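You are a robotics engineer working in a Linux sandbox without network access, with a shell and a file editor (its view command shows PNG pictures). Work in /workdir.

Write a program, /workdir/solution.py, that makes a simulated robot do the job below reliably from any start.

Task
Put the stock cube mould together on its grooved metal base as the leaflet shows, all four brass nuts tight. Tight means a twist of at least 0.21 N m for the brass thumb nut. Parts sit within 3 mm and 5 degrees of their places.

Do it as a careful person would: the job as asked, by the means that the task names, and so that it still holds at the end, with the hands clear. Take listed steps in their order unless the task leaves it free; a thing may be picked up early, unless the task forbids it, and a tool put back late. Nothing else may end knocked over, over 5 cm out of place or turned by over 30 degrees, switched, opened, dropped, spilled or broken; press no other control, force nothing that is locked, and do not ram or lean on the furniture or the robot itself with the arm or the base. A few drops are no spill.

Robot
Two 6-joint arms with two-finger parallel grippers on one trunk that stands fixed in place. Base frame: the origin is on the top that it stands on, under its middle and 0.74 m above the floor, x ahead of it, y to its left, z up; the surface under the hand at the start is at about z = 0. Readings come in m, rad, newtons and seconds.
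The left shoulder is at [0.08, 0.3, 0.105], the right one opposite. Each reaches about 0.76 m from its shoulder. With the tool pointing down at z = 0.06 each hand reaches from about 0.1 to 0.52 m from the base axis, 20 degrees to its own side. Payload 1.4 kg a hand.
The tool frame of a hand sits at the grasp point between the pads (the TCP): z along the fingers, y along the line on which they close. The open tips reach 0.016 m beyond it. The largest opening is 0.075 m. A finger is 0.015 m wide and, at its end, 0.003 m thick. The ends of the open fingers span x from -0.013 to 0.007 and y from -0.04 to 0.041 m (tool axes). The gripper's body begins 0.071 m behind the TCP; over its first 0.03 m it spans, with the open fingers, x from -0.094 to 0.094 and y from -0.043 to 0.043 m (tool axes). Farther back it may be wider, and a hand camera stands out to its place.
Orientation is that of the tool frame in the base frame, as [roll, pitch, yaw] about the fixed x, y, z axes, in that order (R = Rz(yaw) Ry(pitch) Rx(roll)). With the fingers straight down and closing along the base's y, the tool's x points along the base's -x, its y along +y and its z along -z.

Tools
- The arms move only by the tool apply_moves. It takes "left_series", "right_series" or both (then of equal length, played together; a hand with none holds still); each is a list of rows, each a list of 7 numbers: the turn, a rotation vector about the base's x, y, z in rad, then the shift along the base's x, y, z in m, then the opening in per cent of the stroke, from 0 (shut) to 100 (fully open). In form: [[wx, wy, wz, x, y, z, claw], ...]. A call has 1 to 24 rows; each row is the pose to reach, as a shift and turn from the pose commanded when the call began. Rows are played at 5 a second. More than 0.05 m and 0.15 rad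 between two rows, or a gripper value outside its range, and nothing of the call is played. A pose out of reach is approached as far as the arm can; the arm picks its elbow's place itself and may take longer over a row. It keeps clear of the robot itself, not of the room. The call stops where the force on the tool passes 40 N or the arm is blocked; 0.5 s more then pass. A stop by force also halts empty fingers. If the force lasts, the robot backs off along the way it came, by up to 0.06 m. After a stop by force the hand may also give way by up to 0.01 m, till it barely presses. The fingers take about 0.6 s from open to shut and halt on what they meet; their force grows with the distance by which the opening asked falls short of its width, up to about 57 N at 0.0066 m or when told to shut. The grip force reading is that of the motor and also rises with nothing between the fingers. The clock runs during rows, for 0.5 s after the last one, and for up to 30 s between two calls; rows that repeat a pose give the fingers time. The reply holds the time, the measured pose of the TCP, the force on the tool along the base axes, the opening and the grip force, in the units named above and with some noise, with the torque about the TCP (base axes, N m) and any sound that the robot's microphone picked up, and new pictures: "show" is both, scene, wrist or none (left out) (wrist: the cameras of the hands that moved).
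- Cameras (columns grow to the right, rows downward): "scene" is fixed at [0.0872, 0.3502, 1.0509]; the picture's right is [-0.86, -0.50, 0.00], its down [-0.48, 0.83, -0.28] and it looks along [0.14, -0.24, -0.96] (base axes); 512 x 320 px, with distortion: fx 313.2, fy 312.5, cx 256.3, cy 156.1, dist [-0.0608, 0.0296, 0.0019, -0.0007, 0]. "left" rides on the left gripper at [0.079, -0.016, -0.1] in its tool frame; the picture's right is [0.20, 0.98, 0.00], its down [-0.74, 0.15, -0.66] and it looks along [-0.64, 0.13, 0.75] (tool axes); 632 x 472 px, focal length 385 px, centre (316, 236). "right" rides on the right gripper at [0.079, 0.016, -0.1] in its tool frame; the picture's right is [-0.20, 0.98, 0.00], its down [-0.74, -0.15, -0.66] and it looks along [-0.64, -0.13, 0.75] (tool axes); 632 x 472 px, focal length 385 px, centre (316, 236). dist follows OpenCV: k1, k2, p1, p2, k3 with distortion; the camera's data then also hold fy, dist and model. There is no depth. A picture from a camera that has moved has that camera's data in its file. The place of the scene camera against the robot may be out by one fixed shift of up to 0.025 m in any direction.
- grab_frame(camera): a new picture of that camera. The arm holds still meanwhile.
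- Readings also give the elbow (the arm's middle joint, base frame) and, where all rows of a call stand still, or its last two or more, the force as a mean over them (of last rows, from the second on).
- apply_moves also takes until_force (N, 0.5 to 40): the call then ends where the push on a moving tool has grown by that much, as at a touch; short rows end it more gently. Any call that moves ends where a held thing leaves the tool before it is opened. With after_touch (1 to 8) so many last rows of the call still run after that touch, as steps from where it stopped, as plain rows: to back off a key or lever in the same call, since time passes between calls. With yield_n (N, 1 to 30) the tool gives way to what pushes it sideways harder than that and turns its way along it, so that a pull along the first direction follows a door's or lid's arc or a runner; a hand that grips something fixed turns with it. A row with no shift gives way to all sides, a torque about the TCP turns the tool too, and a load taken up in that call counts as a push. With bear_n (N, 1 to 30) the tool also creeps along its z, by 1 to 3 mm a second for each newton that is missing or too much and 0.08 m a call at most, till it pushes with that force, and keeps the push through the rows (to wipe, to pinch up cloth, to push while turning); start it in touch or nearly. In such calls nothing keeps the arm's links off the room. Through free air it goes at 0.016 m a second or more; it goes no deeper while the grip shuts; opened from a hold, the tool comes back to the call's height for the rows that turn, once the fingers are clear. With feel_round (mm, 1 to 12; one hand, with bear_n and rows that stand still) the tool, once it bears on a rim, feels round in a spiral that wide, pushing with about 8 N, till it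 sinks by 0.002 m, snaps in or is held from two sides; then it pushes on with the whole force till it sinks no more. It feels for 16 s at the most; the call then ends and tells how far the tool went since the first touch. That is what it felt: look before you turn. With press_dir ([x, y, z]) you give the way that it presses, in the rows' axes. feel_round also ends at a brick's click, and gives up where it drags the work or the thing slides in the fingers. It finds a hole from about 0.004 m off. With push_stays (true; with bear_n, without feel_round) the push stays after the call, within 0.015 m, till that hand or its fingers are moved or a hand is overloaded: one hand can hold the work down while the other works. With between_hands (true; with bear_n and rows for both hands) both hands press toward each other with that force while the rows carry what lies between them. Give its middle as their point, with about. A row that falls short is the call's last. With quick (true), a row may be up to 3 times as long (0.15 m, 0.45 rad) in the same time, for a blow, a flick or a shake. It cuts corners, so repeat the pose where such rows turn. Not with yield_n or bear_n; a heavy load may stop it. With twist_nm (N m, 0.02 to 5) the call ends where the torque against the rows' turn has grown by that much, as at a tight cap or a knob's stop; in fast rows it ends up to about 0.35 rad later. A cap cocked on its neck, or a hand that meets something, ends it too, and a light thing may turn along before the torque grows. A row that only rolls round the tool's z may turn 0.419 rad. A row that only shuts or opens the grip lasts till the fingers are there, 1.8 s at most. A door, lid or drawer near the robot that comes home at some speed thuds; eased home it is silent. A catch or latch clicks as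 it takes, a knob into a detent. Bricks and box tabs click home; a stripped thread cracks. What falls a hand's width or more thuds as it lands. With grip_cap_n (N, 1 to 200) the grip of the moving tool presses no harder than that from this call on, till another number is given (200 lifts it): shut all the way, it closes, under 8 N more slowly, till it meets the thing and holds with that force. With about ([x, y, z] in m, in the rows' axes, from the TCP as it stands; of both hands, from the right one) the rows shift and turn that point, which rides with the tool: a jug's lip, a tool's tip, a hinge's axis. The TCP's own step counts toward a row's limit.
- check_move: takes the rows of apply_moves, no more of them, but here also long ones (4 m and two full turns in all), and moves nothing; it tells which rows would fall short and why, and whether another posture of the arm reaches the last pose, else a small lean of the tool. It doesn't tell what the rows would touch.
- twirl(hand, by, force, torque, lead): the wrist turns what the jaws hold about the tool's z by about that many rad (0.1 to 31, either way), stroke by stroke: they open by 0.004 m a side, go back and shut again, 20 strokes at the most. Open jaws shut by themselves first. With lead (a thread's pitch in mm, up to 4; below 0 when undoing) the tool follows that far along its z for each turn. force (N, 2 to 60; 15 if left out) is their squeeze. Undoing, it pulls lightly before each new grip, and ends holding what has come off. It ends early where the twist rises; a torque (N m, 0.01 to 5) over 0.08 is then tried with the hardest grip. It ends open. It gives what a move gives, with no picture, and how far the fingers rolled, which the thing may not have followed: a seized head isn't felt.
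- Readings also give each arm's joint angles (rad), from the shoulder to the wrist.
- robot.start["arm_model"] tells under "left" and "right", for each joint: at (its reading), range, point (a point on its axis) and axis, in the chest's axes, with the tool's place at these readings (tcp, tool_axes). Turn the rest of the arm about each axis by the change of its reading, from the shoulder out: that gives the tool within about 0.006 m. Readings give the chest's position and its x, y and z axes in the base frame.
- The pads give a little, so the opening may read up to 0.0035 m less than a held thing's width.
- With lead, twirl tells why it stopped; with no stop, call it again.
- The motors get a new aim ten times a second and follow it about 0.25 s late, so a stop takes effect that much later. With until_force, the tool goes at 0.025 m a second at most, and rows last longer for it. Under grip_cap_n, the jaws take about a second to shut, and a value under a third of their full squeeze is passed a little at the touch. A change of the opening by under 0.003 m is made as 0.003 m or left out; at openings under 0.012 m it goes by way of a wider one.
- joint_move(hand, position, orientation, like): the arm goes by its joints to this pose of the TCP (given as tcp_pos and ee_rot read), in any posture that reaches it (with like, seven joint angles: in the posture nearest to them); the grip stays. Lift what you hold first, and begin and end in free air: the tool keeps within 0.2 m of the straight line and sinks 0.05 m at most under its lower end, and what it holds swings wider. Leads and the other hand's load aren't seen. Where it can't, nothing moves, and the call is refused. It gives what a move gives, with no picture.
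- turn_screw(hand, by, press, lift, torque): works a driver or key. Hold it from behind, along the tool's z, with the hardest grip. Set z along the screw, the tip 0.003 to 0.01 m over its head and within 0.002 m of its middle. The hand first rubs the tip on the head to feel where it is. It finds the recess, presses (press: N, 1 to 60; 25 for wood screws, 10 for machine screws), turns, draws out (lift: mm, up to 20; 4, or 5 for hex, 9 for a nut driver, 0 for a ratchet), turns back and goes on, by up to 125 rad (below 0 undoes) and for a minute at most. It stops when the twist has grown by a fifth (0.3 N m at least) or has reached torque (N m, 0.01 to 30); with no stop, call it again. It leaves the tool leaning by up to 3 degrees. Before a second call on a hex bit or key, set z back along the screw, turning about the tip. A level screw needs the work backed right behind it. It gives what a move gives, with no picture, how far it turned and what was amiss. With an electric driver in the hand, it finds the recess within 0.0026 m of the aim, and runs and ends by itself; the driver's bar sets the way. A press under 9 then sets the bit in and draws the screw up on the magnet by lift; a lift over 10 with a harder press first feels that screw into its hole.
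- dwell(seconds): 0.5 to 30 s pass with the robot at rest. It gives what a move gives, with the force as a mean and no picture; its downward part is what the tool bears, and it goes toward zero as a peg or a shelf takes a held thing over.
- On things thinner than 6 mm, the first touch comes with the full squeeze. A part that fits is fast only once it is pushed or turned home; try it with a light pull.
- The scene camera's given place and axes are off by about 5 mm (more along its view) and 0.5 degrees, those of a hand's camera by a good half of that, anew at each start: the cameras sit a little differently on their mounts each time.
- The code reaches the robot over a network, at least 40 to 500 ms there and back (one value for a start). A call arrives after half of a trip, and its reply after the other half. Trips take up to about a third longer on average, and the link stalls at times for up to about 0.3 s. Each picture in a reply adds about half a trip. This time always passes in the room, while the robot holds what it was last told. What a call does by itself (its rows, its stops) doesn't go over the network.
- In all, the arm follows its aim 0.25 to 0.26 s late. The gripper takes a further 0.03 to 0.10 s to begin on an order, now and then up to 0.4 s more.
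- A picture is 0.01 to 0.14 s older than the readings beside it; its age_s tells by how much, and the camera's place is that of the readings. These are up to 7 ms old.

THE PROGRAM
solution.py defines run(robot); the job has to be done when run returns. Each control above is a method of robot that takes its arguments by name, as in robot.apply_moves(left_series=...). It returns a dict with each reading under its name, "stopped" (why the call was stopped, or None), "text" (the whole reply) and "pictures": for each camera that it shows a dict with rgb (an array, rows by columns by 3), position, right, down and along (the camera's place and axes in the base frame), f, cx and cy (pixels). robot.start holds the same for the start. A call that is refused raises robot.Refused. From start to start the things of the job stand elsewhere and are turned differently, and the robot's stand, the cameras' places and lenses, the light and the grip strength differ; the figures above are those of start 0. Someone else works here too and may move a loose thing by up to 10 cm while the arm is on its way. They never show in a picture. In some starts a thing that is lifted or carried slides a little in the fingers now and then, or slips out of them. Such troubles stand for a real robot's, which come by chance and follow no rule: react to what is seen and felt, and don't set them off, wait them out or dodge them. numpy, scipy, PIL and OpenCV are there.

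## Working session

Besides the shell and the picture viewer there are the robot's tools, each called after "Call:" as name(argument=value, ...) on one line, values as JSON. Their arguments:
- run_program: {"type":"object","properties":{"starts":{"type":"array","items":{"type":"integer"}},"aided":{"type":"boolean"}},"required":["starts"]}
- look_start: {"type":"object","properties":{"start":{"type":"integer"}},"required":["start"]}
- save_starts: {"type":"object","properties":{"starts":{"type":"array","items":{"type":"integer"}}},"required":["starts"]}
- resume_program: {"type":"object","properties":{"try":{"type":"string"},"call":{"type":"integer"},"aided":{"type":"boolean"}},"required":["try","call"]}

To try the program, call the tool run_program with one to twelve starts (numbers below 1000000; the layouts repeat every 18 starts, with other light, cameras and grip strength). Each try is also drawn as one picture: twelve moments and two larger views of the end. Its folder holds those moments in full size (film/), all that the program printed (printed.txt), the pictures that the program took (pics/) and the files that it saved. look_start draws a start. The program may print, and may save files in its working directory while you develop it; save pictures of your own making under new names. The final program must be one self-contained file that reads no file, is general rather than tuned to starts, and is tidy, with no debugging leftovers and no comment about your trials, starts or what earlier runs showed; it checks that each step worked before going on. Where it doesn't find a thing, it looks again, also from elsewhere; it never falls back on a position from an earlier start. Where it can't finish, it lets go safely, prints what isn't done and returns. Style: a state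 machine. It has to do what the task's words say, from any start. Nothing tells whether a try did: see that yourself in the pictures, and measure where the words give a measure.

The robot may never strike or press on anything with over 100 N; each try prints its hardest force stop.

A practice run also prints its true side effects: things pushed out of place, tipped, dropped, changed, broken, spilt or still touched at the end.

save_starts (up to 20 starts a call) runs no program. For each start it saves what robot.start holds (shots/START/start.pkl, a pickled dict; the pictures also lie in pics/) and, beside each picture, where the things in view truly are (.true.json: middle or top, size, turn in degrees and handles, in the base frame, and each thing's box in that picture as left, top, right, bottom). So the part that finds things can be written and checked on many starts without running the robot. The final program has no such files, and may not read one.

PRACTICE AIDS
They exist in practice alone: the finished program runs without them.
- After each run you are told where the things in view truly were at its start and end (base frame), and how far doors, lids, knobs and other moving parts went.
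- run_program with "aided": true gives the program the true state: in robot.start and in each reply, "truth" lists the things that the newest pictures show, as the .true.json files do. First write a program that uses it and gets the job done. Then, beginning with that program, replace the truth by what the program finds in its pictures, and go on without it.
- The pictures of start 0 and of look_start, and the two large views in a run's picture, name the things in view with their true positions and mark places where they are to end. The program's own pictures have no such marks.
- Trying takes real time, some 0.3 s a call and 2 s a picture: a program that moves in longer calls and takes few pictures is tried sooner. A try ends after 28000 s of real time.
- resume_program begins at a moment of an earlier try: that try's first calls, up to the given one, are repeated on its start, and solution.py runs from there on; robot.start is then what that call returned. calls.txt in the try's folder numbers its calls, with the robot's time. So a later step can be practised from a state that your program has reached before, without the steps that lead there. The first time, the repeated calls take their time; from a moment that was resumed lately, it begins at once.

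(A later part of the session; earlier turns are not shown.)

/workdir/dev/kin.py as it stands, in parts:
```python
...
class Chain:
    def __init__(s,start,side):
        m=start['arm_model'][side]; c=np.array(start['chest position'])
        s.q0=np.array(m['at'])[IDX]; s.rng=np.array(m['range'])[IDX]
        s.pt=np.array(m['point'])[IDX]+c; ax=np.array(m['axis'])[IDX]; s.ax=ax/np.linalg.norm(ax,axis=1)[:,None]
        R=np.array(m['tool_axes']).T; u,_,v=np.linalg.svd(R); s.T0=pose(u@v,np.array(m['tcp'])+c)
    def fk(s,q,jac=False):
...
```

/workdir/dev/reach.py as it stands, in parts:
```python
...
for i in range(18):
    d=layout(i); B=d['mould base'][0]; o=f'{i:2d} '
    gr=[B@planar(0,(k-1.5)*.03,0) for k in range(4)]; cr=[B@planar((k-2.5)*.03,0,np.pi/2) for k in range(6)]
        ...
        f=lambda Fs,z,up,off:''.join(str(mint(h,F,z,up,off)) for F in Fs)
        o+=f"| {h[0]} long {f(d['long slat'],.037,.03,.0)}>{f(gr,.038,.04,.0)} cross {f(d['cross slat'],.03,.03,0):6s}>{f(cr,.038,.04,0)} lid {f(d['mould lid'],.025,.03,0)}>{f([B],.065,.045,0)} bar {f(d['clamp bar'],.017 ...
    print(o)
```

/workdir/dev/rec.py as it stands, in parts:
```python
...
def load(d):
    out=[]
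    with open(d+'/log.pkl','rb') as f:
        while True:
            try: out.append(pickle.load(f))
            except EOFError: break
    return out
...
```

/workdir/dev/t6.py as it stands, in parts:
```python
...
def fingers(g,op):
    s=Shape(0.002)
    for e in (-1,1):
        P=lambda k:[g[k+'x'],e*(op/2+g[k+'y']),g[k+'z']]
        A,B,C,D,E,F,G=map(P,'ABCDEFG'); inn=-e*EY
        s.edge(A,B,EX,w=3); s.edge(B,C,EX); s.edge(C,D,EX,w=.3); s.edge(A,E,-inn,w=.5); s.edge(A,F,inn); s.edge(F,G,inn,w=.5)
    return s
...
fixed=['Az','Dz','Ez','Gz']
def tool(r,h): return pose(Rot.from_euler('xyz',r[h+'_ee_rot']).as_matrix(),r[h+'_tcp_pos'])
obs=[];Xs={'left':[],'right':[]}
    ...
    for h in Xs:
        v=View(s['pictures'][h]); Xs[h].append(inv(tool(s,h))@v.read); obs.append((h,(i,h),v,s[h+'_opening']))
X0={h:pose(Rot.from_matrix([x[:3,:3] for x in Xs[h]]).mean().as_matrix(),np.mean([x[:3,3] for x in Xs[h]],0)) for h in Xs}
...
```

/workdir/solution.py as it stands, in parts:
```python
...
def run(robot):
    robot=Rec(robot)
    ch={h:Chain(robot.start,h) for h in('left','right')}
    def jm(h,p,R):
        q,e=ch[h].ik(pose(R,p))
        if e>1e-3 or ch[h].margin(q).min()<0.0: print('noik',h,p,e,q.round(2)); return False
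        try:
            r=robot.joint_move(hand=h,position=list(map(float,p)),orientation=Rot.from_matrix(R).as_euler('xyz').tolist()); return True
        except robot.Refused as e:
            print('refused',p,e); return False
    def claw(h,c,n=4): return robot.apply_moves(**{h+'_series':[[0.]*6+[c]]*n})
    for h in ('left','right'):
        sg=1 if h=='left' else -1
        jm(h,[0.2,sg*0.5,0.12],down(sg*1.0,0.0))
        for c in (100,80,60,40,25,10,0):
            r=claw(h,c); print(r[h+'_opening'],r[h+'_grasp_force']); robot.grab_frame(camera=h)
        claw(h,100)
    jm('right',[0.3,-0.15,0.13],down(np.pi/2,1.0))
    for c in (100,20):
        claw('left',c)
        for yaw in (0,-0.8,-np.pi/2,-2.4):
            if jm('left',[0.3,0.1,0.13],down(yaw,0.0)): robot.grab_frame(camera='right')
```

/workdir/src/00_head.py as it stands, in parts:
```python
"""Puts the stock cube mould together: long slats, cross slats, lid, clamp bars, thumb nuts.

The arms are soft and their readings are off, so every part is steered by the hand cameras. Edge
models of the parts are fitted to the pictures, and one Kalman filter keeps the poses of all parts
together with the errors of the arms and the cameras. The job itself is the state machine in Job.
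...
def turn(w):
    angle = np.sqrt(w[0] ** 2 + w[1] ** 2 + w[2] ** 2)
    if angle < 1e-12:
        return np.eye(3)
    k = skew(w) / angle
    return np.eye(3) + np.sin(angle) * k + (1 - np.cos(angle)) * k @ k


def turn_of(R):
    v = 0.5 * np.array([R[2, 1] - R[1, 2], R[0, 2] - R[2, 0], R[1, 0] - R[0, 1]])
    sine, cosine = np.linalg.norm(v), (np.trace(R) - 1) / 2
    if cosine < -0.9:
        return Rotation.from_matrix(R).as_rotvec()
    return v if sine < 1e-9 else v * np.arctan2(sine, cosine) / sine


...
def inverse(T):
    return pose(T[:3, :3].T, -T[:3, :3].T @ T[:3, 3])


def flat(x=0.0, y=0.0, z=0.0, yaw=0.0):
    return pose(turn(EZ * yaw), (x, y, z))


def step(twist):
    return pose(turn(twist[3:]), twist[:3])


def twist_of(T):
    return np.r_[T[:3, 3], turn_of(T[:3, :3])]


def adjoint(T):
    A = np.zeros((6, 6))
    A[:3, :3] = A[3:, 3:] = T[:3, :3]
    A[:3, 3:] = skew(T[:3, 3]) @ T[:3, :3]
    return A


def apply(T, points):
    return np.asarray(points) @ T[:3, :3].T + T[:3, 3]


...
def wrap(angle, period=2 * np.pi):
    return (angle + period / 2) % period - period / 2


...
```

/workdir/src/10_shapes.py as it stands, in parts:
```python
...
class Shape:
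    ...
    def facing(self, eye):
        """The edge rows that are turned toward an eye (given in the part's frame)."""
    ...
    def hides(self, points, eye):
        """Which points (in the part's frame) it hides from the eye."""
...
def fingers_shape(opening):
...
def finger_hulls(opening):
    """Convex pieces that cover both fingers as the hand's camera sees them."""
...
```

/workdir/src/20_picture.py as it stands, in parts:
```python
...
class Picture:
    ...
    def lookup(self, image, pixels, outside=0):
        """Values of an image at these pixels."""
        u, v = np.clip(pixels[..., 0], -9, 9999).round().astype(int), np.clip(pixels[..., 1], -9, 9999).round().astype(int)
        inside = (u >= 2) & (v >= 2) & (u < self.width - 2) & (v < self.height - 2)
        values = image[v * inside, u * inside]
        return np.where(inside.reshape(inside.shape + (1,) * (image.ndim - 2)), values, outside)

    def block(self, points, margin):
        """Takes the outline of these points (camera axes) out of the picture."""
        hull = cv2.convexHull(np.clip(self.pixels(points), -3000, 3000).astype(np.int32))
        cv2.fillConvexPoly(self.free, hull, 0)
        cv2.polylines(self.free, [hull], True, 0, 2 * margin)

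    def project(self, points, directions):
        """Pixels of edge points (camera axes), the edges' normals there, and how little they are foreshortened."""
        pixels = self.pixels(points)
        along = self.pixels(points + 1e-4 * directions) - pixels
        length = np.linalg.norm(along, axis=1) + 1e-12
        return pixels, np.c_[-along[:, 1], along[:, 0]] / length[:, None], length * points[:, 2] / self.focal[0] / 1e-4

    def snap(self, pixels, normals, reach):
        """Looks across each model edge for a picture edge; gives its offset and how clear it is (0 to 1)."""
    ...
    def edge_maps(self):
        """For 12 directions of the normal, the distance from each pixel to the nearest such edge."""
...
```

```bash
cd /workdir/src; cat > 30_belief.py <<'E'


# ----------------------------------------------------------------------------------------------
# What the robot believes: a tree of frames whose errors share one Kalman filter
# ----------------------------------------------------------------------------------------------

STATES = 256


def spread(shift, angle):
    """Standard deviations of a pose, from those of its shifts (m) and turns (rad)."""
    return np.r_[np.broadcast_to(shift, 3), np.broadcast_to(angle, 3)]


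def lying(shift, yaw):
    return spread((shift, shift, 0.0001), (0.0005, 0.0005, yaw))


class Frame:
    """A camera or a part, placed relative to its parent (None is the base frame)."""

    def __init__(self, belief, kind=None):
        self.belief, self.kind, self.shape = belief, kind, SHAPES.get(kind)
        self.states = belief.enrol(self, 6)
        self.parent, self.local, self.seat = None, None, None

    def put(self, parent, local, deviation):
        self.parent, self.local = parent, local
        self.belief.reset(self.states, deviation)

    def loosen(self, deviation):
        self.belief.covariance[self.states, self.states] += np.diag(deviation ** 2)

    def nudge(self, change):
        if self.local is not None:
            self.local = self.local @ step(change)

    def pose(self):
        return self.local if self.parent is None else self.parent.pose() @ self.local

    def sensitivity(self):
        """The twist (base frame) that each of the filter's states gives this frame."""
        twists = np.zeros((6, STATES)) if self.parent is None else self.parent.sensitivity()
        twists[:, self.states] = adjoint(self.pose())
        return twists

    def top(self):
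        return apply(self.pose(), EZ * self.shape.size[2])


class Match:
    """How well a part's model agreed with a picture."""

    def __init__(self, points=0.0, edges=0.0):
        self.points, self.edges = points, edges

    def good(self, share=0.5, points=12):
        return self.points >= points and self.edges >= share


class Belief:
    def __init__(self):
        self.covariance = np.zeros((STATES, STATES))
        self.members, self.used = [], 0
        self.parts = []
        self.random = np.random.default_rng(0)

    def enrol(self, member, count):
        self.used += count
        states = slice(self.used - count, self.used)
        self.members.append((member, states))
        return states

    def part(self, kind):
        self.parts.append(Frame(self, kind))
        return self.parts[-1]

    def known(self, *kinds):
        return [part for part in self.parts if part.local is not None and (not kinds or part.kind in kinds)]

    def children(self, parent):
        return [part for part in self.known() if part.parent is parent]

    def reset(self, states, deviation):
        self.covariance[states, :] = self.covariance[:, states] = 0
        self.covariance[states, states] = np.diag(np.asarray(deviation) ** 2)

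    def nudge(self, change):
        for member, states in self.members:
            member.nudge(change[states])

    def doubt(self, frame, other):
        """Standard deviations of a frame's pose (in its own axes) as seen from another frame."""
        twists = adjoint(inverse(frame.pose())) @ (frame.sensitivity() - other.sensitivity())
        return np.sqrt(np.maximum(np.diag(twists @ self.covariance @ twists.T), 0))

    def unhidden(self, points, eye):
        """Which points (base frame) no known part hides from the eye."""
        clear = np.ones(len(points), bool)
        for part in self.known():
            into = inverse(part.pose())
            local, origin = apply(into, points), apply(into, eye)
            ray = local - origin
            low, high = part.shape.solids[:, 0].min(0), part.shape.solids[:, 1].max(0)
            with np.errstate(divide="ignore", invalid="ignore"):
                one, two = (low - origin) / ray, (high - origin) / ray
            enter = np.minimum(one, two).max(1)
            near = np.flatnonzero(clear & (np.maximum(one, two).min(1) > enter) & (enter < 1))
            clear[near] = ~part.shape.hides(local[near], origin)
        return clear

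    def observe(self, picture, camera, parts, need=(), share=0.5):
        """Fits the parts to a picture, and learns from it if those in need agree with it. Gives their matches."""
        fit = Fit(self, picture, camera, parts, np.zeros(STATES))
        guess = fit.search() if fit.reach > 4 else fit.refine(fit.origin, (5, 4, 3))[0]
        change = fit.gain @ guess
        self.nudge(change)
        fit = Fit(self, picture, camera, parts, -change)
        guess, information, matches = fit.refine(fit.origin, (3, 2, 2, 2))
        matches = dict(zip(parts, matches))
        if all(matches[part].good(share) for part in need):
            self.nudge(fit.gain @ guess - change)
            self.covariance -= fit.gain @ (np.eye(len(guess)) - np.linalg.inv(information)) @ fit.gain.T
            self.covariance = (self.covariance + self.covariance.T) / 2
        else:
            self.nudge(-change)
        return matches


class Fit:
    """The fit of some parts to one picture.

    Its unknowns are a vector with a standard normal prior, which basis turns into a twist of each
    part relative to the camera, and gain into a change of the filter's states.
    """

    def __init__(self, belief, picture, camera, parts, mean):
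        self.belief, self.picture, self.parts = belief, picture, parts
        self.eye = camera.pose()
        own = camera.sensitivity()
        self.world = [part.pose() for part in parts]
        self.seen = [inverse(self.eye) @ T for T in self.world]
        twists = np.vstack([adjoint(inverse(T)) @ (part.sensitivity() - own) for T, part in zip(self.world, parts)])
        values, vectors = np.linalg.eigh(twists @ belief.covariance @ twists.T)
        values, vectors = np.sqrt(values[values > 1e-11]), vectors[:, values > 1e-11]
        self.basis = (vectors * values).reshape(len(parts), 6, -1)
        self.gain = belief.covariance @ twists.T @ (vectors / values)
        self.offset = (twists @ mean).reshape(-1, 6)
        self.origin = -(vectors / values).T @ self.offset.ravel()
        rows = [part.shape.facing(inverse(M)[:3, 3]) for part, M in zip(parts, self.seen)]
        self.owner = np.concatenate([np.full(len(r), k) for k, r in enumerate(rows)])
        self.rows = np.vstack(rows)
        points, directions = self.placed(np.array(self.world))
        clear = belief.unhidden(points, self.eye[:3, 3])
        points, directions = self.placed(np.array(self.seen))
        pixels, self.normals, length = picture.project(points, directions)
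        size = np.array([picture.width, picture.height])
        keep = clear & (points[:, 2] > 0.03) & (length > 0.15) & (np.abs(pixels - size / 2) < size / 2 + 60).all(1)
        self.rows, self.owner, self.normals = self.rows[keep], self.owner[keep], self.normals[keep]
        self.reach = 0.0
        if keep.any():
            slopes = self.slopes(np.array(self.seen), points[keep], self.normals, slice(None))
            self.reach = np.percentile(np.linalg.norm(slopes, axis=1), 80)

    def poses(self, guess):
        return np.array([M @ step(twist) for M, twist in zip(self.seen, self.offset + self.basis @ guess)])

    def placed(self, poses, some=slice(None)):
        T, rows = poses[self.owner[some]], self.rows[some]
        return (np.einsum("nij,nj->ni", T[:, :3, :3], rows[:, :3]) + T[:, :3, 3],
                np.einsum("nij,nj->ni", T[:, :3, :3], rows[:, 3:6]))

    def slopes(self, poses, points, normals, some):
        """How far each unknown moves each edge point across its edge, in pixels."""
        pull = np.c_[normals, -(normals * points[:, :2]).sum(1) / points[:, 2]] * self.picture.focal[0] / points[:, 2:]
        pull = np.einsum("nij,ni->nj", poses[self.owner[some], :3, :3], pull)
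        twist = np.c_[pull, np.cross(self.rows[some, :3], pull)]
        return np.einsum("ni,nij->nj", twist, self.basis[self.owner[some]])

    def refine(self, guess, reaches, stride=1):
        """Pulls the model onto the nearest edges; gives the unknowns, their information and the matches."""
        information, matches = np.eye(len(guess)), [Match() for _ in self.parts]
        for reach in reaches:
            poses = self.poses(guess)
            some = np.arange(0, len(self.rows), stride)
            points, directions = self.placed(poses, some)
            pixels, normals, _ = self.picture.project(points, directions)
            free = self.picture.lookup(self.picture.free, pixels) > 0
            if free.sum() < 6:
                break
            some, points, pixels, normals = some[free], points[free], pixels[free], normals[free]
            offset, clarity = self.picture.snap(pixels, normals, reach)
            slopes = self.slopes(poses, points, normals, some)
            weight = self.rows[some, 12] * clarity ** 2 / (1 + (offset / (0.35 * reach + 0.2)) ** 2) ** 2
            weight *= stride / (1.0 + 0.5 * reach) ** 2
            information = np.eye(len(guess)) + slopes.T @ (slopes * weight[:, None])
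            guess = guess + np.linalg.solve(information, slopes.T @ (weight * offset) - guess)
            count = np.bincount(self.owner[some], self.rows[some, 12], len(self.parts))
            hits = np.bincount(self.owner[some], self.rows[some, 12] * clarity * np.exp(-0.5 * offset ** 2), len(self.parts))
            matches = [Match(stride * n, h / max(n, 1e-6)) for n, h in zip(count, hits)]
        return guess, information, matches

    def spots(self):
        """Points on and round the parts that lie on the table, with the colours they should show."""
        owners, points, colours = [], [], []
        for k, part in enumerate(self.parts):
            if part.parent is None and part.shape.size:
                length, width, height = part.shape.size
                angle = np.arange(24) * np.pi / 12
                ring = np.c_[np.cos(angle), np.sin(angle)]
                if part.kind != "nut":
                    ring /= np.abs(ring).max(1, keepdims=True)
                half = np.array([length, width]) / 2
                spots = np.r_[np.c_[ring * (half - min(0.005, width / 3)), np.full(24, height)], np.c_[ring * (half + 0.008), np.zeros(24)]]
                clear = self.belief.unhidden(apply(self.world[k], spots), self.eye[:3, 3])
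                owners += [k] * clear.sum()
                points += list(spots[clear])
                colours += list(np.repeat([part.shape.colour, TABLE], 24)[clear])
        return np.array(owners, int), np.reshape(points, (-1, 3)), np.array(colours, int)

    def pixels_of(self, guesses, owners, points):
        """The pixels of some points of the parts, for each of many guesses."""
        pixels = np.zeros((len(guesses), len(points), 2))
        for k in np.unique(owners):
            twists = self.offset[k] + guesses @ self.basis[k].T
            moved = points[owners == k] @ Rotation.from_rotvec(twists[:, 3:]).as_matrix().transpose(0, 2, 1) + twists[:, None, :3]
            pixels[:, owners == k] = self.picture.pixels(apply(self.seen[k], moved))
        return pixels

    def search(self):
        """Tries many guesses from the prior, then refines the most promising ones."""
        picture, random = self.picture, self.belief.random
        count = np.bincount(self.owner)[self.owner]
        chance = self.rows[:, 12] / np.sqrt(count)
        some = random.choice(len(self.rows), min(200, len(self.rows)), False, chance / chance.sum())
        sector = np.round(np.arctan2(self.normals[some, 1], self.normals[some, 0]) * 12 / np.pi).astype(int) % 12
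        spots = self.spots()

        def colour_merit(guesses):
            if not len(spots[0]):
                return np.zeros(len(guesses))
            shares = picture.lookup(picture.colours(), self.pixels_of(guesses, *spots[:2]))
            right = np.take_along_axis(shares, spots[2][None, :, None], 2)[..., 0]
            return right.sum(1) / (shares.sum((1, 2)) + 3)

        def merit(guesses, width):
            pixels = self.pixels_of(guesses, self.owner[some], self.rows[some, :3])
            free = picture.lookup(picture.free, pixels)
            u = np.clip(pixels[..., 0], 0, picture.width - 1).round().astype(int)
            v = np.clip(pixels[..., 1], 0, picture.height - 1).round().astype(int)
            hits = np.exp(-picture.edge_maps()[v, u, sector] / width) * free
            return hits.sum(1) / (free.sum(1) + 12) + 0.6 * colour_merit(guesses) - 0.002 * (guesses ** 2).sum(1)

        guesses = random.normal(size=(800, len(self.origin))) * random.uniform(0.2, 1.5, (800, 1))
        for width, scatter in ((max(4.0, self.reach / 3), 0.35), (max(3.0, self.reach / 6), 0.15)):
            best = guesses[np.argsort(-merit(guesses, width))[:30]]
            guesses = np.r_[best, np.repeat(best, 16, 0) + random.normal(size=(480, len(self.origin))) * scatter]
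        starts = np.r_[guesses[np.argsort(-merit(guesses, 3.0))[[0, 1, 3, 8, 20, 50]]], [self.origin]]
        ends = np.array([self.refine(guess, (10, 7, 5, 3, 3), 1 + len(self.rows) // 350)[0] for guess in starts])
        return ends[merit(ends, 1.5).argmax()]
E
cat > 40_arm.py <<'E'


# ----------------------------------------------------------------------------------------------
# The arms: kinematics, their errors, and the moves that the robot is asked for
# ----------------------------------------------------------------------------------------------

JOINTS = [0, 1, 3, 4, 5, 6]
STROKE = 0.075
FLIP = np.diag([-1.0, 1.0, -1.0])
# Half the angle by which each joint's command must change before its friction lets it follow.
DEAD_BAND = np.array([0.005, 0.007, 0.006, 0.009, 0.009, 0.009])
PLAY = spread(0.0008, 0.003)


class Chain:
    """A turning base, three pitch joints in one plane, a sideways wrist and a roll."""

    def __init__(self, start, side):
        model = start["arm_model"][side]
        q, self.range = np.array(model["at"])[JOINTS], np.array(model["range"])[JOINTS]
        point, axis = np.array(model["point"])[JOINTS] + start["chest position"], np.array(model["axis"])[JOINTS]
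        self.foot = point[0] * (1, 1, 0)
        self.sign = np.sign(axis[0, 2])
        outward = np.cross(axis[1], EZ)
        wrist = point[4] + axis[4] * (axis[4] @ (point[5] - point[4]))
        plane = np.array([[(p - self.foot) @ outward, p[2]] for p in (point[1], point[2], point[3], wrist)])
        links = np.diff(plane, axis=0)
        self.shoulder, self.lengths = plane[0], np.linalg.norm(links, axis=1)
        self.bends = wrap(np.arctan2(links[:, 0], links[:, 1]) - np.cumsum(q[1:4]))
        self.reach = np.array(model["tool_axes"]) @ (np.array(model["tcp"]) + start["chest position"] - wrist)

    def forward(self, q):
        """The tool's pose, and a point on and the direction of each joint's axis."""
        heading = turn(EZ * self.sign * q[0])
        angles = np.cumsum(q[1:4]) + self.bends
        plane = np.cumsum(np.r_[[self.shoulder], np.c_[np.sin(angles), np.cos(angles)] * self.lengths[:, None]], 0)
        points = self.foot + plane[:, :1] * heading[:, 0] + plane[:, 1:] * EZ
        pitched = heading @ turn(EY * (q[1:4].sum() - np.pi))
        leaned = pitched @ turn(-EX * self.sign * (q[4] - np.pi / 2))
        R = leaned @ turn(-EZ * self.sign * q[5]) @ FLIP
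        axes = np.array([EZ * self.sign, *[heading[:, 1]] * 3, -self.sign * pitched[:, 0], -self.sign * leaned[:, 2]])
        return pose(R, points[3] + R @ self.reach), np.r_[[self.foot], points, points[3:]], axes

    def tool(self, q):
        return self.forward(q)[0]

    def solve(self, T):
        """The joint angles for a tool pose, and the least room that any joint has left (below 0: out of reach)."""
        wrist = T[:3, 3] - T[:3, :3] @ self.reach - self.foot
        heading = np.arctan2(wrist[1], wrist[0])
        R = turn(-EZ * heading) @ T[:3, :3] @ FLIP
        pitch, lean, roll = np.arctan2(R[0, 2], R[2, 2]), -np.arcsin(np.clip(R[1, 2], -1, 1)), np.arctan2(R[1, 0], R[1, 1])
        last = pitch + np.pi + self.bends[2]
        span = np.array([np.hypot(wrist[0], wrist[1]), wrist[2]]) - self.shoulder - self.lengths[2] * np.array([np.sin(last), np.cos(last)])
        upper, lower = self.lengths[:2]
        cosine = (span @ span - upper ** 2 - lower ** 2) / (2 * upper * lower)
        elbow = np.arccos(np.clip(cosine, -1, 1))
        first = np.arctan2(span[0], span[1]) - np.arctan2(lower * np.sin(elbow), upper + lower * np.cos(elbow))
        q1 = first - self.bends[0]
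        q2 = first + elbow - self.bends[1] - q1
        q = np.array([self.sign * heading, q1, q2, pitch + np.pi - q1 - q2, np.pi / 2 - self.sign * lean, -self.sign * roll])
        return q, self.room(q) if cosine < 1 else -np.sqrt(cosine - 1) - 0.1

    def room(self, q):
        return min((q - self.range[:, 0]).min(), (self.range[:, 1] - q).min(), q[2] - 0.2)


class Hand:
    """One arm: where its tool truly is, as far as the filter knows, and how to send it somewhere."""

    def __init__(self, robot, belief, side):
        self.robot, self.belief, self.side = robot, belief, side
        self.chain = Chain(robot.start, side)
        self.outward = 1 if side == "left" else -1
        # Joint offsets (6), the stand's pose (6), sag of four joints (4), passing play at the tool (6).
        self.errors = np.zeros(22)
        self.states = belief.enrol(self, 22)
        belief.reset(self.states, np.r_[0.012, 0.015, 0.025, 0.04, 0.04, 0.045, spread(0.003, 0.01), 0.015, 0.02, 0.03, 0.03, PLAY])
        self.q, self.slack, self.held, self.picture = None, np.zeros(6), None, None
        self.read(robot.start)
        self.command, self.claw = self.q.copy(), 100.0
        self.camera = Frame(belief)
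        self.camera.put(self, inverse(self.reading) @ Picture(robot.start["pictures"][side]).place, spread(0.0025, 0.004))
        self.fingers = Frame(belief)
        self.fingers.put(self, np.eye(4), spread(0.0001, 0.001))

    def nudge(self, change):
        self.errors += change

    def levers(self, q):
        """For joints 1 to 4, about how hard the arm's weight turns them."""
        T, points, axes = self.chain.forward(q)
        weight = (points[4] + T[:3, 3]) / 2
        return -np.cross(weight - points[1:5], axes[1:5])[:, 2] - (0.3, 0.2, 0, 0) * -np.ones(4)

    def bent(self, q):
        return q + self.errors[:6] + np.r_[0, self.errors[12:16] * self.levers(q), 0]

    def stand(self):
        foot = pose(np.eye(3), self.chain.foot)
        return foot @ step(self.errors[6:12]) @ inverse(foot)

    def pose_at(self, q):
        return self.stand() @ self.chain.tool(self.bent(q)) @ step(self.errors[16:])

    def pose(self):
        return self.pose_at(self.q)

    def sensitivity(self):
        _, points, axes = self.chain.forward(self.bent(self.q))
        joints = adjoint(self.stand()) @ np.c_[np.cross(points, axes), axes].T
        twists = np.zeros((6, STATES))
        twists[:, self.states] = np.c_[joints, adjoint(pose(np.eye(3), self.chain.foot)),
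                                       joints[:, 1:5] * self.levers(self.q), adjoint(self.pose())]
        return twists

    def solve(self, T):
        """The joint readings at which the tool truly is at T, and the room that the joints have there."""
        bent, room = self.chain.solve(inverse(self.stand()) @ T @ inverse(step(self.errors[16:])))
        q = 2 * bent - self.bent(bent - self.errors[:6]) - self.errors[:6]
        return q, room if room < -0.1 else self.chain.room(q)

    def read(self, reply):
        """Takes in the readings of a reply. The play at the tool changes as the arm moves."""
        side = self.side
        reading = pose(Rotation.from_euler("xyz", reply[side + "_ee_rot"]).as_matrix(), reply[side + "_tcp_pos"])
        if self.q is not None:
            moved = twist_of(inverse(self.reading) @ reading)
            kept = np.exp(-np.linalg.norm(moved[:3]) / 0.06 - np.linalg.norm(moved[3:]) / 0.4 - 0.02)
            play, covariance = slice(self.states.stop - 6, self.states.stop), self.belief.covariance
            self.errors[16:] *= kept
            covariance[play, :] *= kept
            covariance[:, play] *= kept
            covariance[play, play] += np.diag((1 - kept ** 2) * PLAY ** 2)
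        self.reading, self.q = reading, self.chain.solve(reading)[0]
        self.opening, self.grip_force = reply[side + "_opening"], reply[side + "_grasp_force"]
        self.force, self.torque = np.array(reply[side + "_force"]), np.array(reply[side + "_ft_torque"])
        self.reply = reply

    def play(self, changes, claws=None, touch=False, quick=False, **options):
        """Plays changes of the joint commands, one for each row. Gives why it was stopped, or None."""
        claws = [self.claw] * len(changes) if claws is None else claws
        start, origin = self.q, self.command
        rows, before = [], np.zeros(6)
        for change, claw in zip(changes, claws):
            gap = twist_of(inverse(self.chain.tool(origin + before)) @ self.chain.tool(origin + change))
            count = int(max(np.linalg.norm(gap[:3]) / 0.042, np.linalg.norm(gap[3:]) / 0.135, np.abs(change - before).max() / 0.2) / (3 if quick else 1)) + 1
            rows += [(origin + before + (change - before) * (k + 1) / count, claw) for k in range(count)]
            before = change
        if quick:
            options["quick"] = True
        stopped = None
        while rows and not stopped:
            chunk, rows = rows[:24], rows[24:]
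            first, series = self.chain.tool(self.command), []
            for q, claw in chunk:
                T = self.chain.tool(q)
                series.append([*map(float, turn_of(T[:3, :3] @ first[:3, :3].T)), *map(float, T[:3, 3] - first[:3, 3]), float(claw)])
            self.read(self.robot.apply_moves(**{self.side + "_series": series}, **options))
            self.command, self.claw = chunk[-1]
            stopped = self.reply["stopped"]
        self.picture = None
        moved = self.q - start
        if stopped:
            self.command, self.slack = self.q.copy(), np.zeros(6)
        else:
            self.slack += self.command - origin - moved
            if not touch:
                last = changes[-1] - (changes[-2] if len(changes) > 1 else 0)
                driven = (np.abs(last) > 2 * DEAD_BAND) | ((np.abs(moved) > 0.003) & (moved * last > 0))
                self.slack = np.where(driven, np.sign(last) * DEAD_BAND, np.clip(self.slack, -DEAD_BAND, DEAD_BAND))
        return stopped

    def follow(self, path, claws=None, rest=0, **options):
        """Goes through these joint readings; each command leads by what the joint's friction swallows."""
        changes, before, slack = [], self.q, self.slack
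        for q in path:
            way = q - before
            slack = np.where(np.abs(way) > 0.001, 0.8 * np.sign(way) * DEAD_BAND, np.clip(slack, -DEAD_BAND, DEAD_BAND))
            changes.append(q - self.q + slack - self.slack)
            before = q
        claws = [self.claw] * len(path) if claws is None else list(claws)
        stopped = self.play(changes, claws, **options) if not rest else self.play(changes + changes[-1:] * rest, claws + claws[-1:] * rest, **options)
        return stopped

    def line(self, goal, pace=0.03):
        """Joint readings along the straight way from here to a pose."""
        here = self.pose()
        shift, spin = goal[:3, 3] - here[:3, 3], turn_of(goal[:3, :3] @ here[:3, :3].T)
        count = int(max(np.linalg.norm(shift) / pace, np.linalg.norm(spin) / 0.13)) + 1
        return [self.solve(pose(turn(spin * k / count) @ here[:3, :3], here[:3, 3] + shift * k / count))[0] for k in range(1, count + 1)]

    def miss(self, goal):
        """Shift and turn (base axes) that are still missing to a pose."""
        here = self.pose()
        return np.r_[goal[:3, 3] - here[:3, 3], turn_of(goal[:3, :3] @ here[:3, :3].T)]

    def settle(self, goal, side=0.0005, height=0.0015, lean=0.012, yaw=0.005, tries=6):
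        """Corrects the pose until it is within these bounds of the goal."""
        for _ in range(tries):
            miss = self.miss(goal)
            bounds = np.array([side, side, height, lean, lean, yaw])
            if (np.abs(miss) < bounds).all():
                return True
            T, points, axes = self.chain.forward(self.q)
            slopes = np.c_[np.cross(axes, T[:3, 3] - points), axes].T / bounds[:, None]
            options = []
            for moving in itertools.product((False, True), repeat=6):
                change = np.zeros(6)
                if any(moving):
                    change[list(moving)] = np.linalg.lstsq(slopes[:, list(moving)], miss / bounds, rcond=None)[0]
                reverses = np.abs(np.sign(change) * DEAD_BAND - self.slack) / DEAD_BAND * moving
                cost = np.sum((miss / bounds - slopes @ change) ** 2) + 0.05 * sum(moving) + 0.1 * reverses.sum()
                options.append((cost, change))
            if self.follow([self.q + min(options, key=lambda option: option[0])[1]]):
                break
        return False

    def open_to(self, width, rows=1, **options):
        claw = float(np.clip(100 * width / STROKE, 0, 100))
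        return self.play([np.zeros(6)] * rows, [claw] * rows, touch=True, **options)

    def look(self):
        """A new picture of the hand's camera, with the gripper taken out of it."""
        reply = self.robot.apply_moves(**{self.side + "_series": [[0.0] * 6 + [self.claw]]}, show="wrist")
        self.read(reply)
        self.picture = picture = Picture(reply["pictures"][self.side])
        self.mask(picture)
        return picture

    def mask(self, picture):
        picture.free[int(0.82 * picture.height):] = 0
        for hull in finger_hulls(self.opening):
            picture.block(apply(inverse(self.camera.local), hull), 5)

    def calibrate(self, data):
        """Finds the camera's place on the hand from the fingers in its picture."""
        picture = Picture(data)
        self.fingers.shape = fingers_shape(self.opening)
        return self.belief.observe(picture, self.camera, [self.fingers], [self.fingers])[self.fingers]
E
sed -i 's/return -np.cross(weight - points\[1:5\], axes\[1:5\])\[:, 2\] - (0.3, 0.2, 0, 0) \* -np.ones(4)/return np.cross(weight - points[1:5], axes[1:5])[:, 2] - (0.3, 0.2, 0, 0)/' 40_arm.py
cd /workdir; cat > dev/build.py <<'E'
import glob,sys
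src=''.join(open(f).read() for f in sorted(glob.glob('/workdir/src/*.py')))
open('/workdir/dev/core.py','w').write(src)
E
cat > dev/dv.py <<'E'
"""development drawing"""
from core import *
def overlay(belief,picture,camera,parts,gain=1.5,scale=2):
    im=np.clip(picture.rgb[:,:,::-1].astype('f')*gain,0,255).astype(np.uint8)
    im[picture.free==0]=(im[picture.free==0]*0.7+np.array([40,0,0])).astype('uint8')
    im=cv2.resize(im,None,fx=scale,fy=scale,interpolation=cv2.INTER_CUBIC)
    if parts:
        f=Fit(belief,picture,camera,parts,np.zeros(STATES)); P,_=f.placed(np.array(f.seen))
        for p in picture.pixels(P):
            if picture.lookup(picture.free,p[None])[0]: cv2.circle(im,tuple((((p+.5)*scale-.5)*16).astype(int)),int(9*scale),(0,0,255),-1,cv2.LINE_AA,4)
    return im
def sheet(ims,cols,out,scale=1.0):
    ims=[cv2.resize(i,None,fx=scale,fy=scale,interpolation=cv2.INTER_AREA) for i in ims]
    h=max(i.shape[0] for i in ims); w=max(i.shape[1] for i in ims)
    ims=[cv2.copyMakeBorder(i,0,h-i.shape[0],0,w-i.shape[1],0) for i in ims]
    while len(ims)%cols: ims.append(ims[0]*0)
    cv2.imwrite(out,np.vstack([np.hstack(ims[r:r+cols]) for r in range(0,len(ims),cols)]))
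def from_truth(belief,things,dev=(0.001,0.01)):
    names={'mould base':'base','mould lid':'lid','clamp bar':'bar','brass thumb nut':'nut'}; d={}
    for t in things: d.setdefault(t['name'],[]).append(flat(t['centre'][0],t['centre'][1],0,np.radians(t['yaw'])))
    out={}
    for n,k in names.items():
        for T in d.get(n,[]):
            p=belief.part(k); p.put(None,T,lying(*dev)); out.setdefault(k,[]).append(p)
    for n in ('long','cross'):
        Ts=d[n+' slat']; T=Ts[0].copy(); T[:3,3]=np.mean([t[:3,3] for t in Ts],0)
        r=belief.part(n+' rack'); r.put(None,T,lying(*dev)); out[r.kind]=[r]
        for y in r.shape.slots:
            p=belief.part(n+' slat'); p.put(r,flat(0,y,RACK_FLOOR),spread((.0005,.0003,.0001),(.015,.001,.002))); out.setdefault(p.kind,[]).append(p)
    return out
E
cat > dev/t9.py <<'E'
import sys,time,json; sys.path.insert(0,'dev')
from dv import *; import rec, lay
np.set_printoptions(precision=2,suppress=True,linewidth=200)
D='runs/004_start0'; L=rec.load(D)
class R: start=lay.start(0)
b=Belief(); H={s:Hand(R,b,s) for s in SIDES}
for s,h in H.items():
    print(s,h.chain.lengths,h.chain.bends,h.chain.reach*1000,h.q-np.array(R.start[s+'_joint angles'])[JOINTS], twist_of(inverse(h.chain.tool(h.q))@h.reading)*1000)
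    c0=h.camera.local; m=h.calibrate(R.start['pictures'][s]); print(m.points,m.edges,twist_of(inverse(c0)@h.camera.local)*1000)
T=from_truth(b,json.load(open('shots/0/pics/000_scene.true.json'))['things'],(0.01,0.05))
def fam(p): return [p]+b.children(p)
ims=[]
for k,(n,name,kw,r,dt) in enumerate(L):
    if name=='joint_move' and 'refused' not in r:
        for h in H.values(): h.read(r)
    if name=='grab_frame' and n!=26:
        h=H[kw['camera']]; pic=Picture(rec.picture(D,r['pictures'][h.side])); h.mask(pic)
        t=T['base' if n<28 else 'long rack' if n<40 else 'cross rack' if n<52 else 'lid' if n<62 else 'bar' if n<68 else 'nut'][0 if n<68 else 1]
        pre=inverse(h.pose())@t.pose(); t0=time.time(); m=b.observe(pic,h.camera,fam(t),[t],0.3)
        print(n,t.kind,[(int(x.points),round(x.edges,2)) for x in m.values()],twist_of(inverse(h.pose())@t.pose()@inverse(pre))*1000,round(time.time()-t0,2),np.abs(h.solve(h.pose())[0]-h.q).max().round(5))
        if n in (2,12,18,31,43,53,61,65,69,71,73,49): ims.append(overlay(b,pic,h.camera,fam(t))[:600])
for h in H.values(): print(h.errors*1000)
sheet(ims,3,'dev/a.png',.42)
E
python3 dev/build.py; OMP_NUM_THREADS=1 python3 dev/t9.py | sed 's/np.float64//g'
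```

```text
left [0.26 0.25 0.07] [ 0.   -0.24  0.  ] [ 43.98   0.01 166.3 ] [ 0. -0.  0. -0.  0. -0.] [ 0.  0.  0. -0. -0.  0.]
87.79999999999997 0.8656602914966867 [-1.39 -5.01  2.    1.26 -0.36  0.93]
right [0.26 0.25 0.07] [-0.   -0.24  0.  ] [ 43.95  -0.   166.38] [-0.  0.  0.  0. -0. -0.] [ 0.  0. -0. -0.  0.  0.]
87.79999999999997 0.9448364927058945 [ 2.52  1.18  4.73 -0.58  1.22  1.21]
2 base [(610, (0.73))] [ -0.17  -1.04  -2.71  -4.36  -8.37 -40.91] 0.27 0.0
4 base [(537, (0.7))] [ 0.78 -1.23 -0.48  3.22 -1.84 -0.46] 0.02 0.0
6 base [(494, (0.67))] [-0.33 -0.01  0.38  1.68  1.55  0.9 ] 0.02 0.0
8 base [(565, (0.79))] [ 1.02  0.31  0.58 -0.74 -2.62 -2.46] 0.02 0.0
10 base [(491, (0.82))] [-0.53 -0.61  0.75  1.48  1.91 -1.1 ] 0.02 0.0
12 base [(393, (0.8))] [-0.19 -0.64  0.03 -1.6  -0.62  1.22] 0.02 0.0
14 base [(557, (0.79))] [-0.73 -0.23  0.98  3.25 -0.45 -0.93] 0.02 0.0
16 base [(608, (0.79))] [-0.58  0.43 -0.64  4.81  2.14 -1.28] 0.02 0.0
18 base [(579, (0.82))] [-0.01 -0.51 -0.29  2.26  3.68  0.2 ] 0.02 0.0
20 base [(481, (0.7))] [ 0.62  0.65 -0.09 -1.63  1.23  0.09] 0.02 0.0
22 base [(405, (0.8))] [-0.22 -0.28  0.04  1.18 -3.52 -2.23] 0.02 0.0
24 base [(442, (0.81))] [-0.65 -0.46  0.15  1.14 -0.96  2.91] 0.02 0.0
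29 long rack [(171, (0.92)), (198, (0.8)), (196, (0.71)), (157, (0.75)), (183, (0.75))] [ 1.16  2.7  -0.03 -3.03 -0.73 -4.9 ] 0.25 0.0
31 long rack [(130, (0.8)), (169, (0.86)), (169, (0.75)), (140, (0.74)), (151, (0.82))] [ 0.19 -0.49  0.63 -0.55 -0.67  1.78] 0.03 0.0
33 long rack [(162, (0.84)), (225, (0.69)), (226, (0.75)), (227, (0.76)), (184, (0.77))] [ 0.04 -1.14  0.62  0.65  2.07  4.56] 0.04 0.0
35 long rack [(106, (0.82)), (152, (0.79)), (220, (0.79)), (217, (0.78)), (156, (0.82))] [-0.5   0.33  0.52 -2.93  1.91  3.06] 0.03 0.0
37 long rack [(106, (0.88)), (153, (0.73)), (132, (0.79)), (201, (0.8)), (211, (0.8))] [-0.15  0.13 -0.02 -1.6  -0.2  -2.54] 0.03 0.0
39 long rack [(44, (0.73)), (213, (0.77)), (223, (0.79)), (218, (0.8)), (176, (0.74))] [ 0.13  0.49  0.62 -1.93 -1.11  3.15] 0.03 0.0
41 cross rack [(174, (0.82)), (96, (0.91)), (124, (0.9)), (110, (0.79)), (133, (0.83)), (133, (0.88)), (111, (0.93))] [ 1.54 -0.74  1.19 -2.31  0.38 -5.53] 0.24 0.0
43 cross rack [(132, (0.81)), (92, (0.89)), (83, (0.92)), (91, (0.67)), (113, (0.9)), (122, (0.93)), (114, (0.81))] [-0.26 -0.4   0.36 -1.92 -0.72  1.24] 0.03 0.0
45 cross rack [(134, (0.64)), (51, (0.31)), (100, (0.31)), (110, (0.27)), (126, (0.61)), (123, (0.77)), (102, (0.75))] [ 0.13  0.87 -1.17 -2.51 -1.47 -1.73] 0.03 0.0
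47 cross rack [(100, (0.89)), (0, (0.0)), (126, (0.91)), (126, (0.89)), (119, (0.87)), (97, (0.88)), (116, (0.82))] [-0.42  0.83  0.43  0.83  1.51 -3.64] 0.03 0.0
49 cross rack [(92, (0.73)), (77, (0.89)), (132, (0.85)), (131, (0.81)), (126, (0.77)), (113, (0.84)), (92, (0.8))] [-0.26 -0.23 -0.43  0.36 -4.82 -0.27] 0.03 0.0
51 cross rack [(111, (0.74)), (125, (0.9)), (120, (0.89)), (108, (0.68)), (130, (0.88)), (130, (0.93)), (115, (0.9))] [-0.42  1.06  0.3  -1.22 -3.15  1.26] 0.04 1e-05
53 lid [(164, (0.9))] [ -1.82 -10.08   3.13  30.37  64.09 -43.75] 0.21 0.0
55 lid [(131, (0.86))] [-1.78 -0.24 -1.38 -6.89  1.43  4.11] 0.2 0.0
57 lid [(119, (0.6))] [ 0.04  0.35  0.45  0.97  1.46 -0.8 ] 0.01 0.0
59 lid [(170, (0.85))] [-0.61  1.17  1.2   8.24 -1.23 -3.5 ] 0.2 0.0
61 lid [(117, (0.87))] [-0.8   0.5  -0.27  2.27 -4.09  1.81] 0.18 0.0
63 bar [(112, (0.92))] [-13.54   2.5    0.13   0.84  -1.21 -11.32] 0.19 0.0
65 bar [(188, (0.76))] [ 0.53 -0.31  0.68  1.97 -0.75 -2.91] 0.01 0.0
67 bar [(143, (0.85))] [ 0.56 -0.72  0.43  0.5   3.16  3.21] 0.01 0.0
69 nut [(90, (0.53))] [-13.67  -6.45   1.06   0.31  -0.18   2.48] 0.19 0.0
71 nut [(90, (0.48))] [ 0.35 -0.27  0.11 -0.19 -0.02 -0.09] 0.01 0.0
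73 nut [(91, (0.37))] [-0.25  0.42  0.09 -0.09 -0.19  0.09] 0.01 0.0
[ -1.57   8.3   14.05  -3.88 -11.42 -34.06   0.86   0.01   0.63   6.15 -15.69   0.02  11.91   8.66  15.72  13.57   0.09  -0.59  -0.14   0.63   1.88  -0.5 ]
[  2.14   1.92  -5.12 -68.16  -4.17  36.04  -3.59  -0.37   0.61  -4.59  -3.45   1.51  -0.19   3.84  11.18   4.55   0.    -0.    -0.     0.     0.    -0.  ]
```

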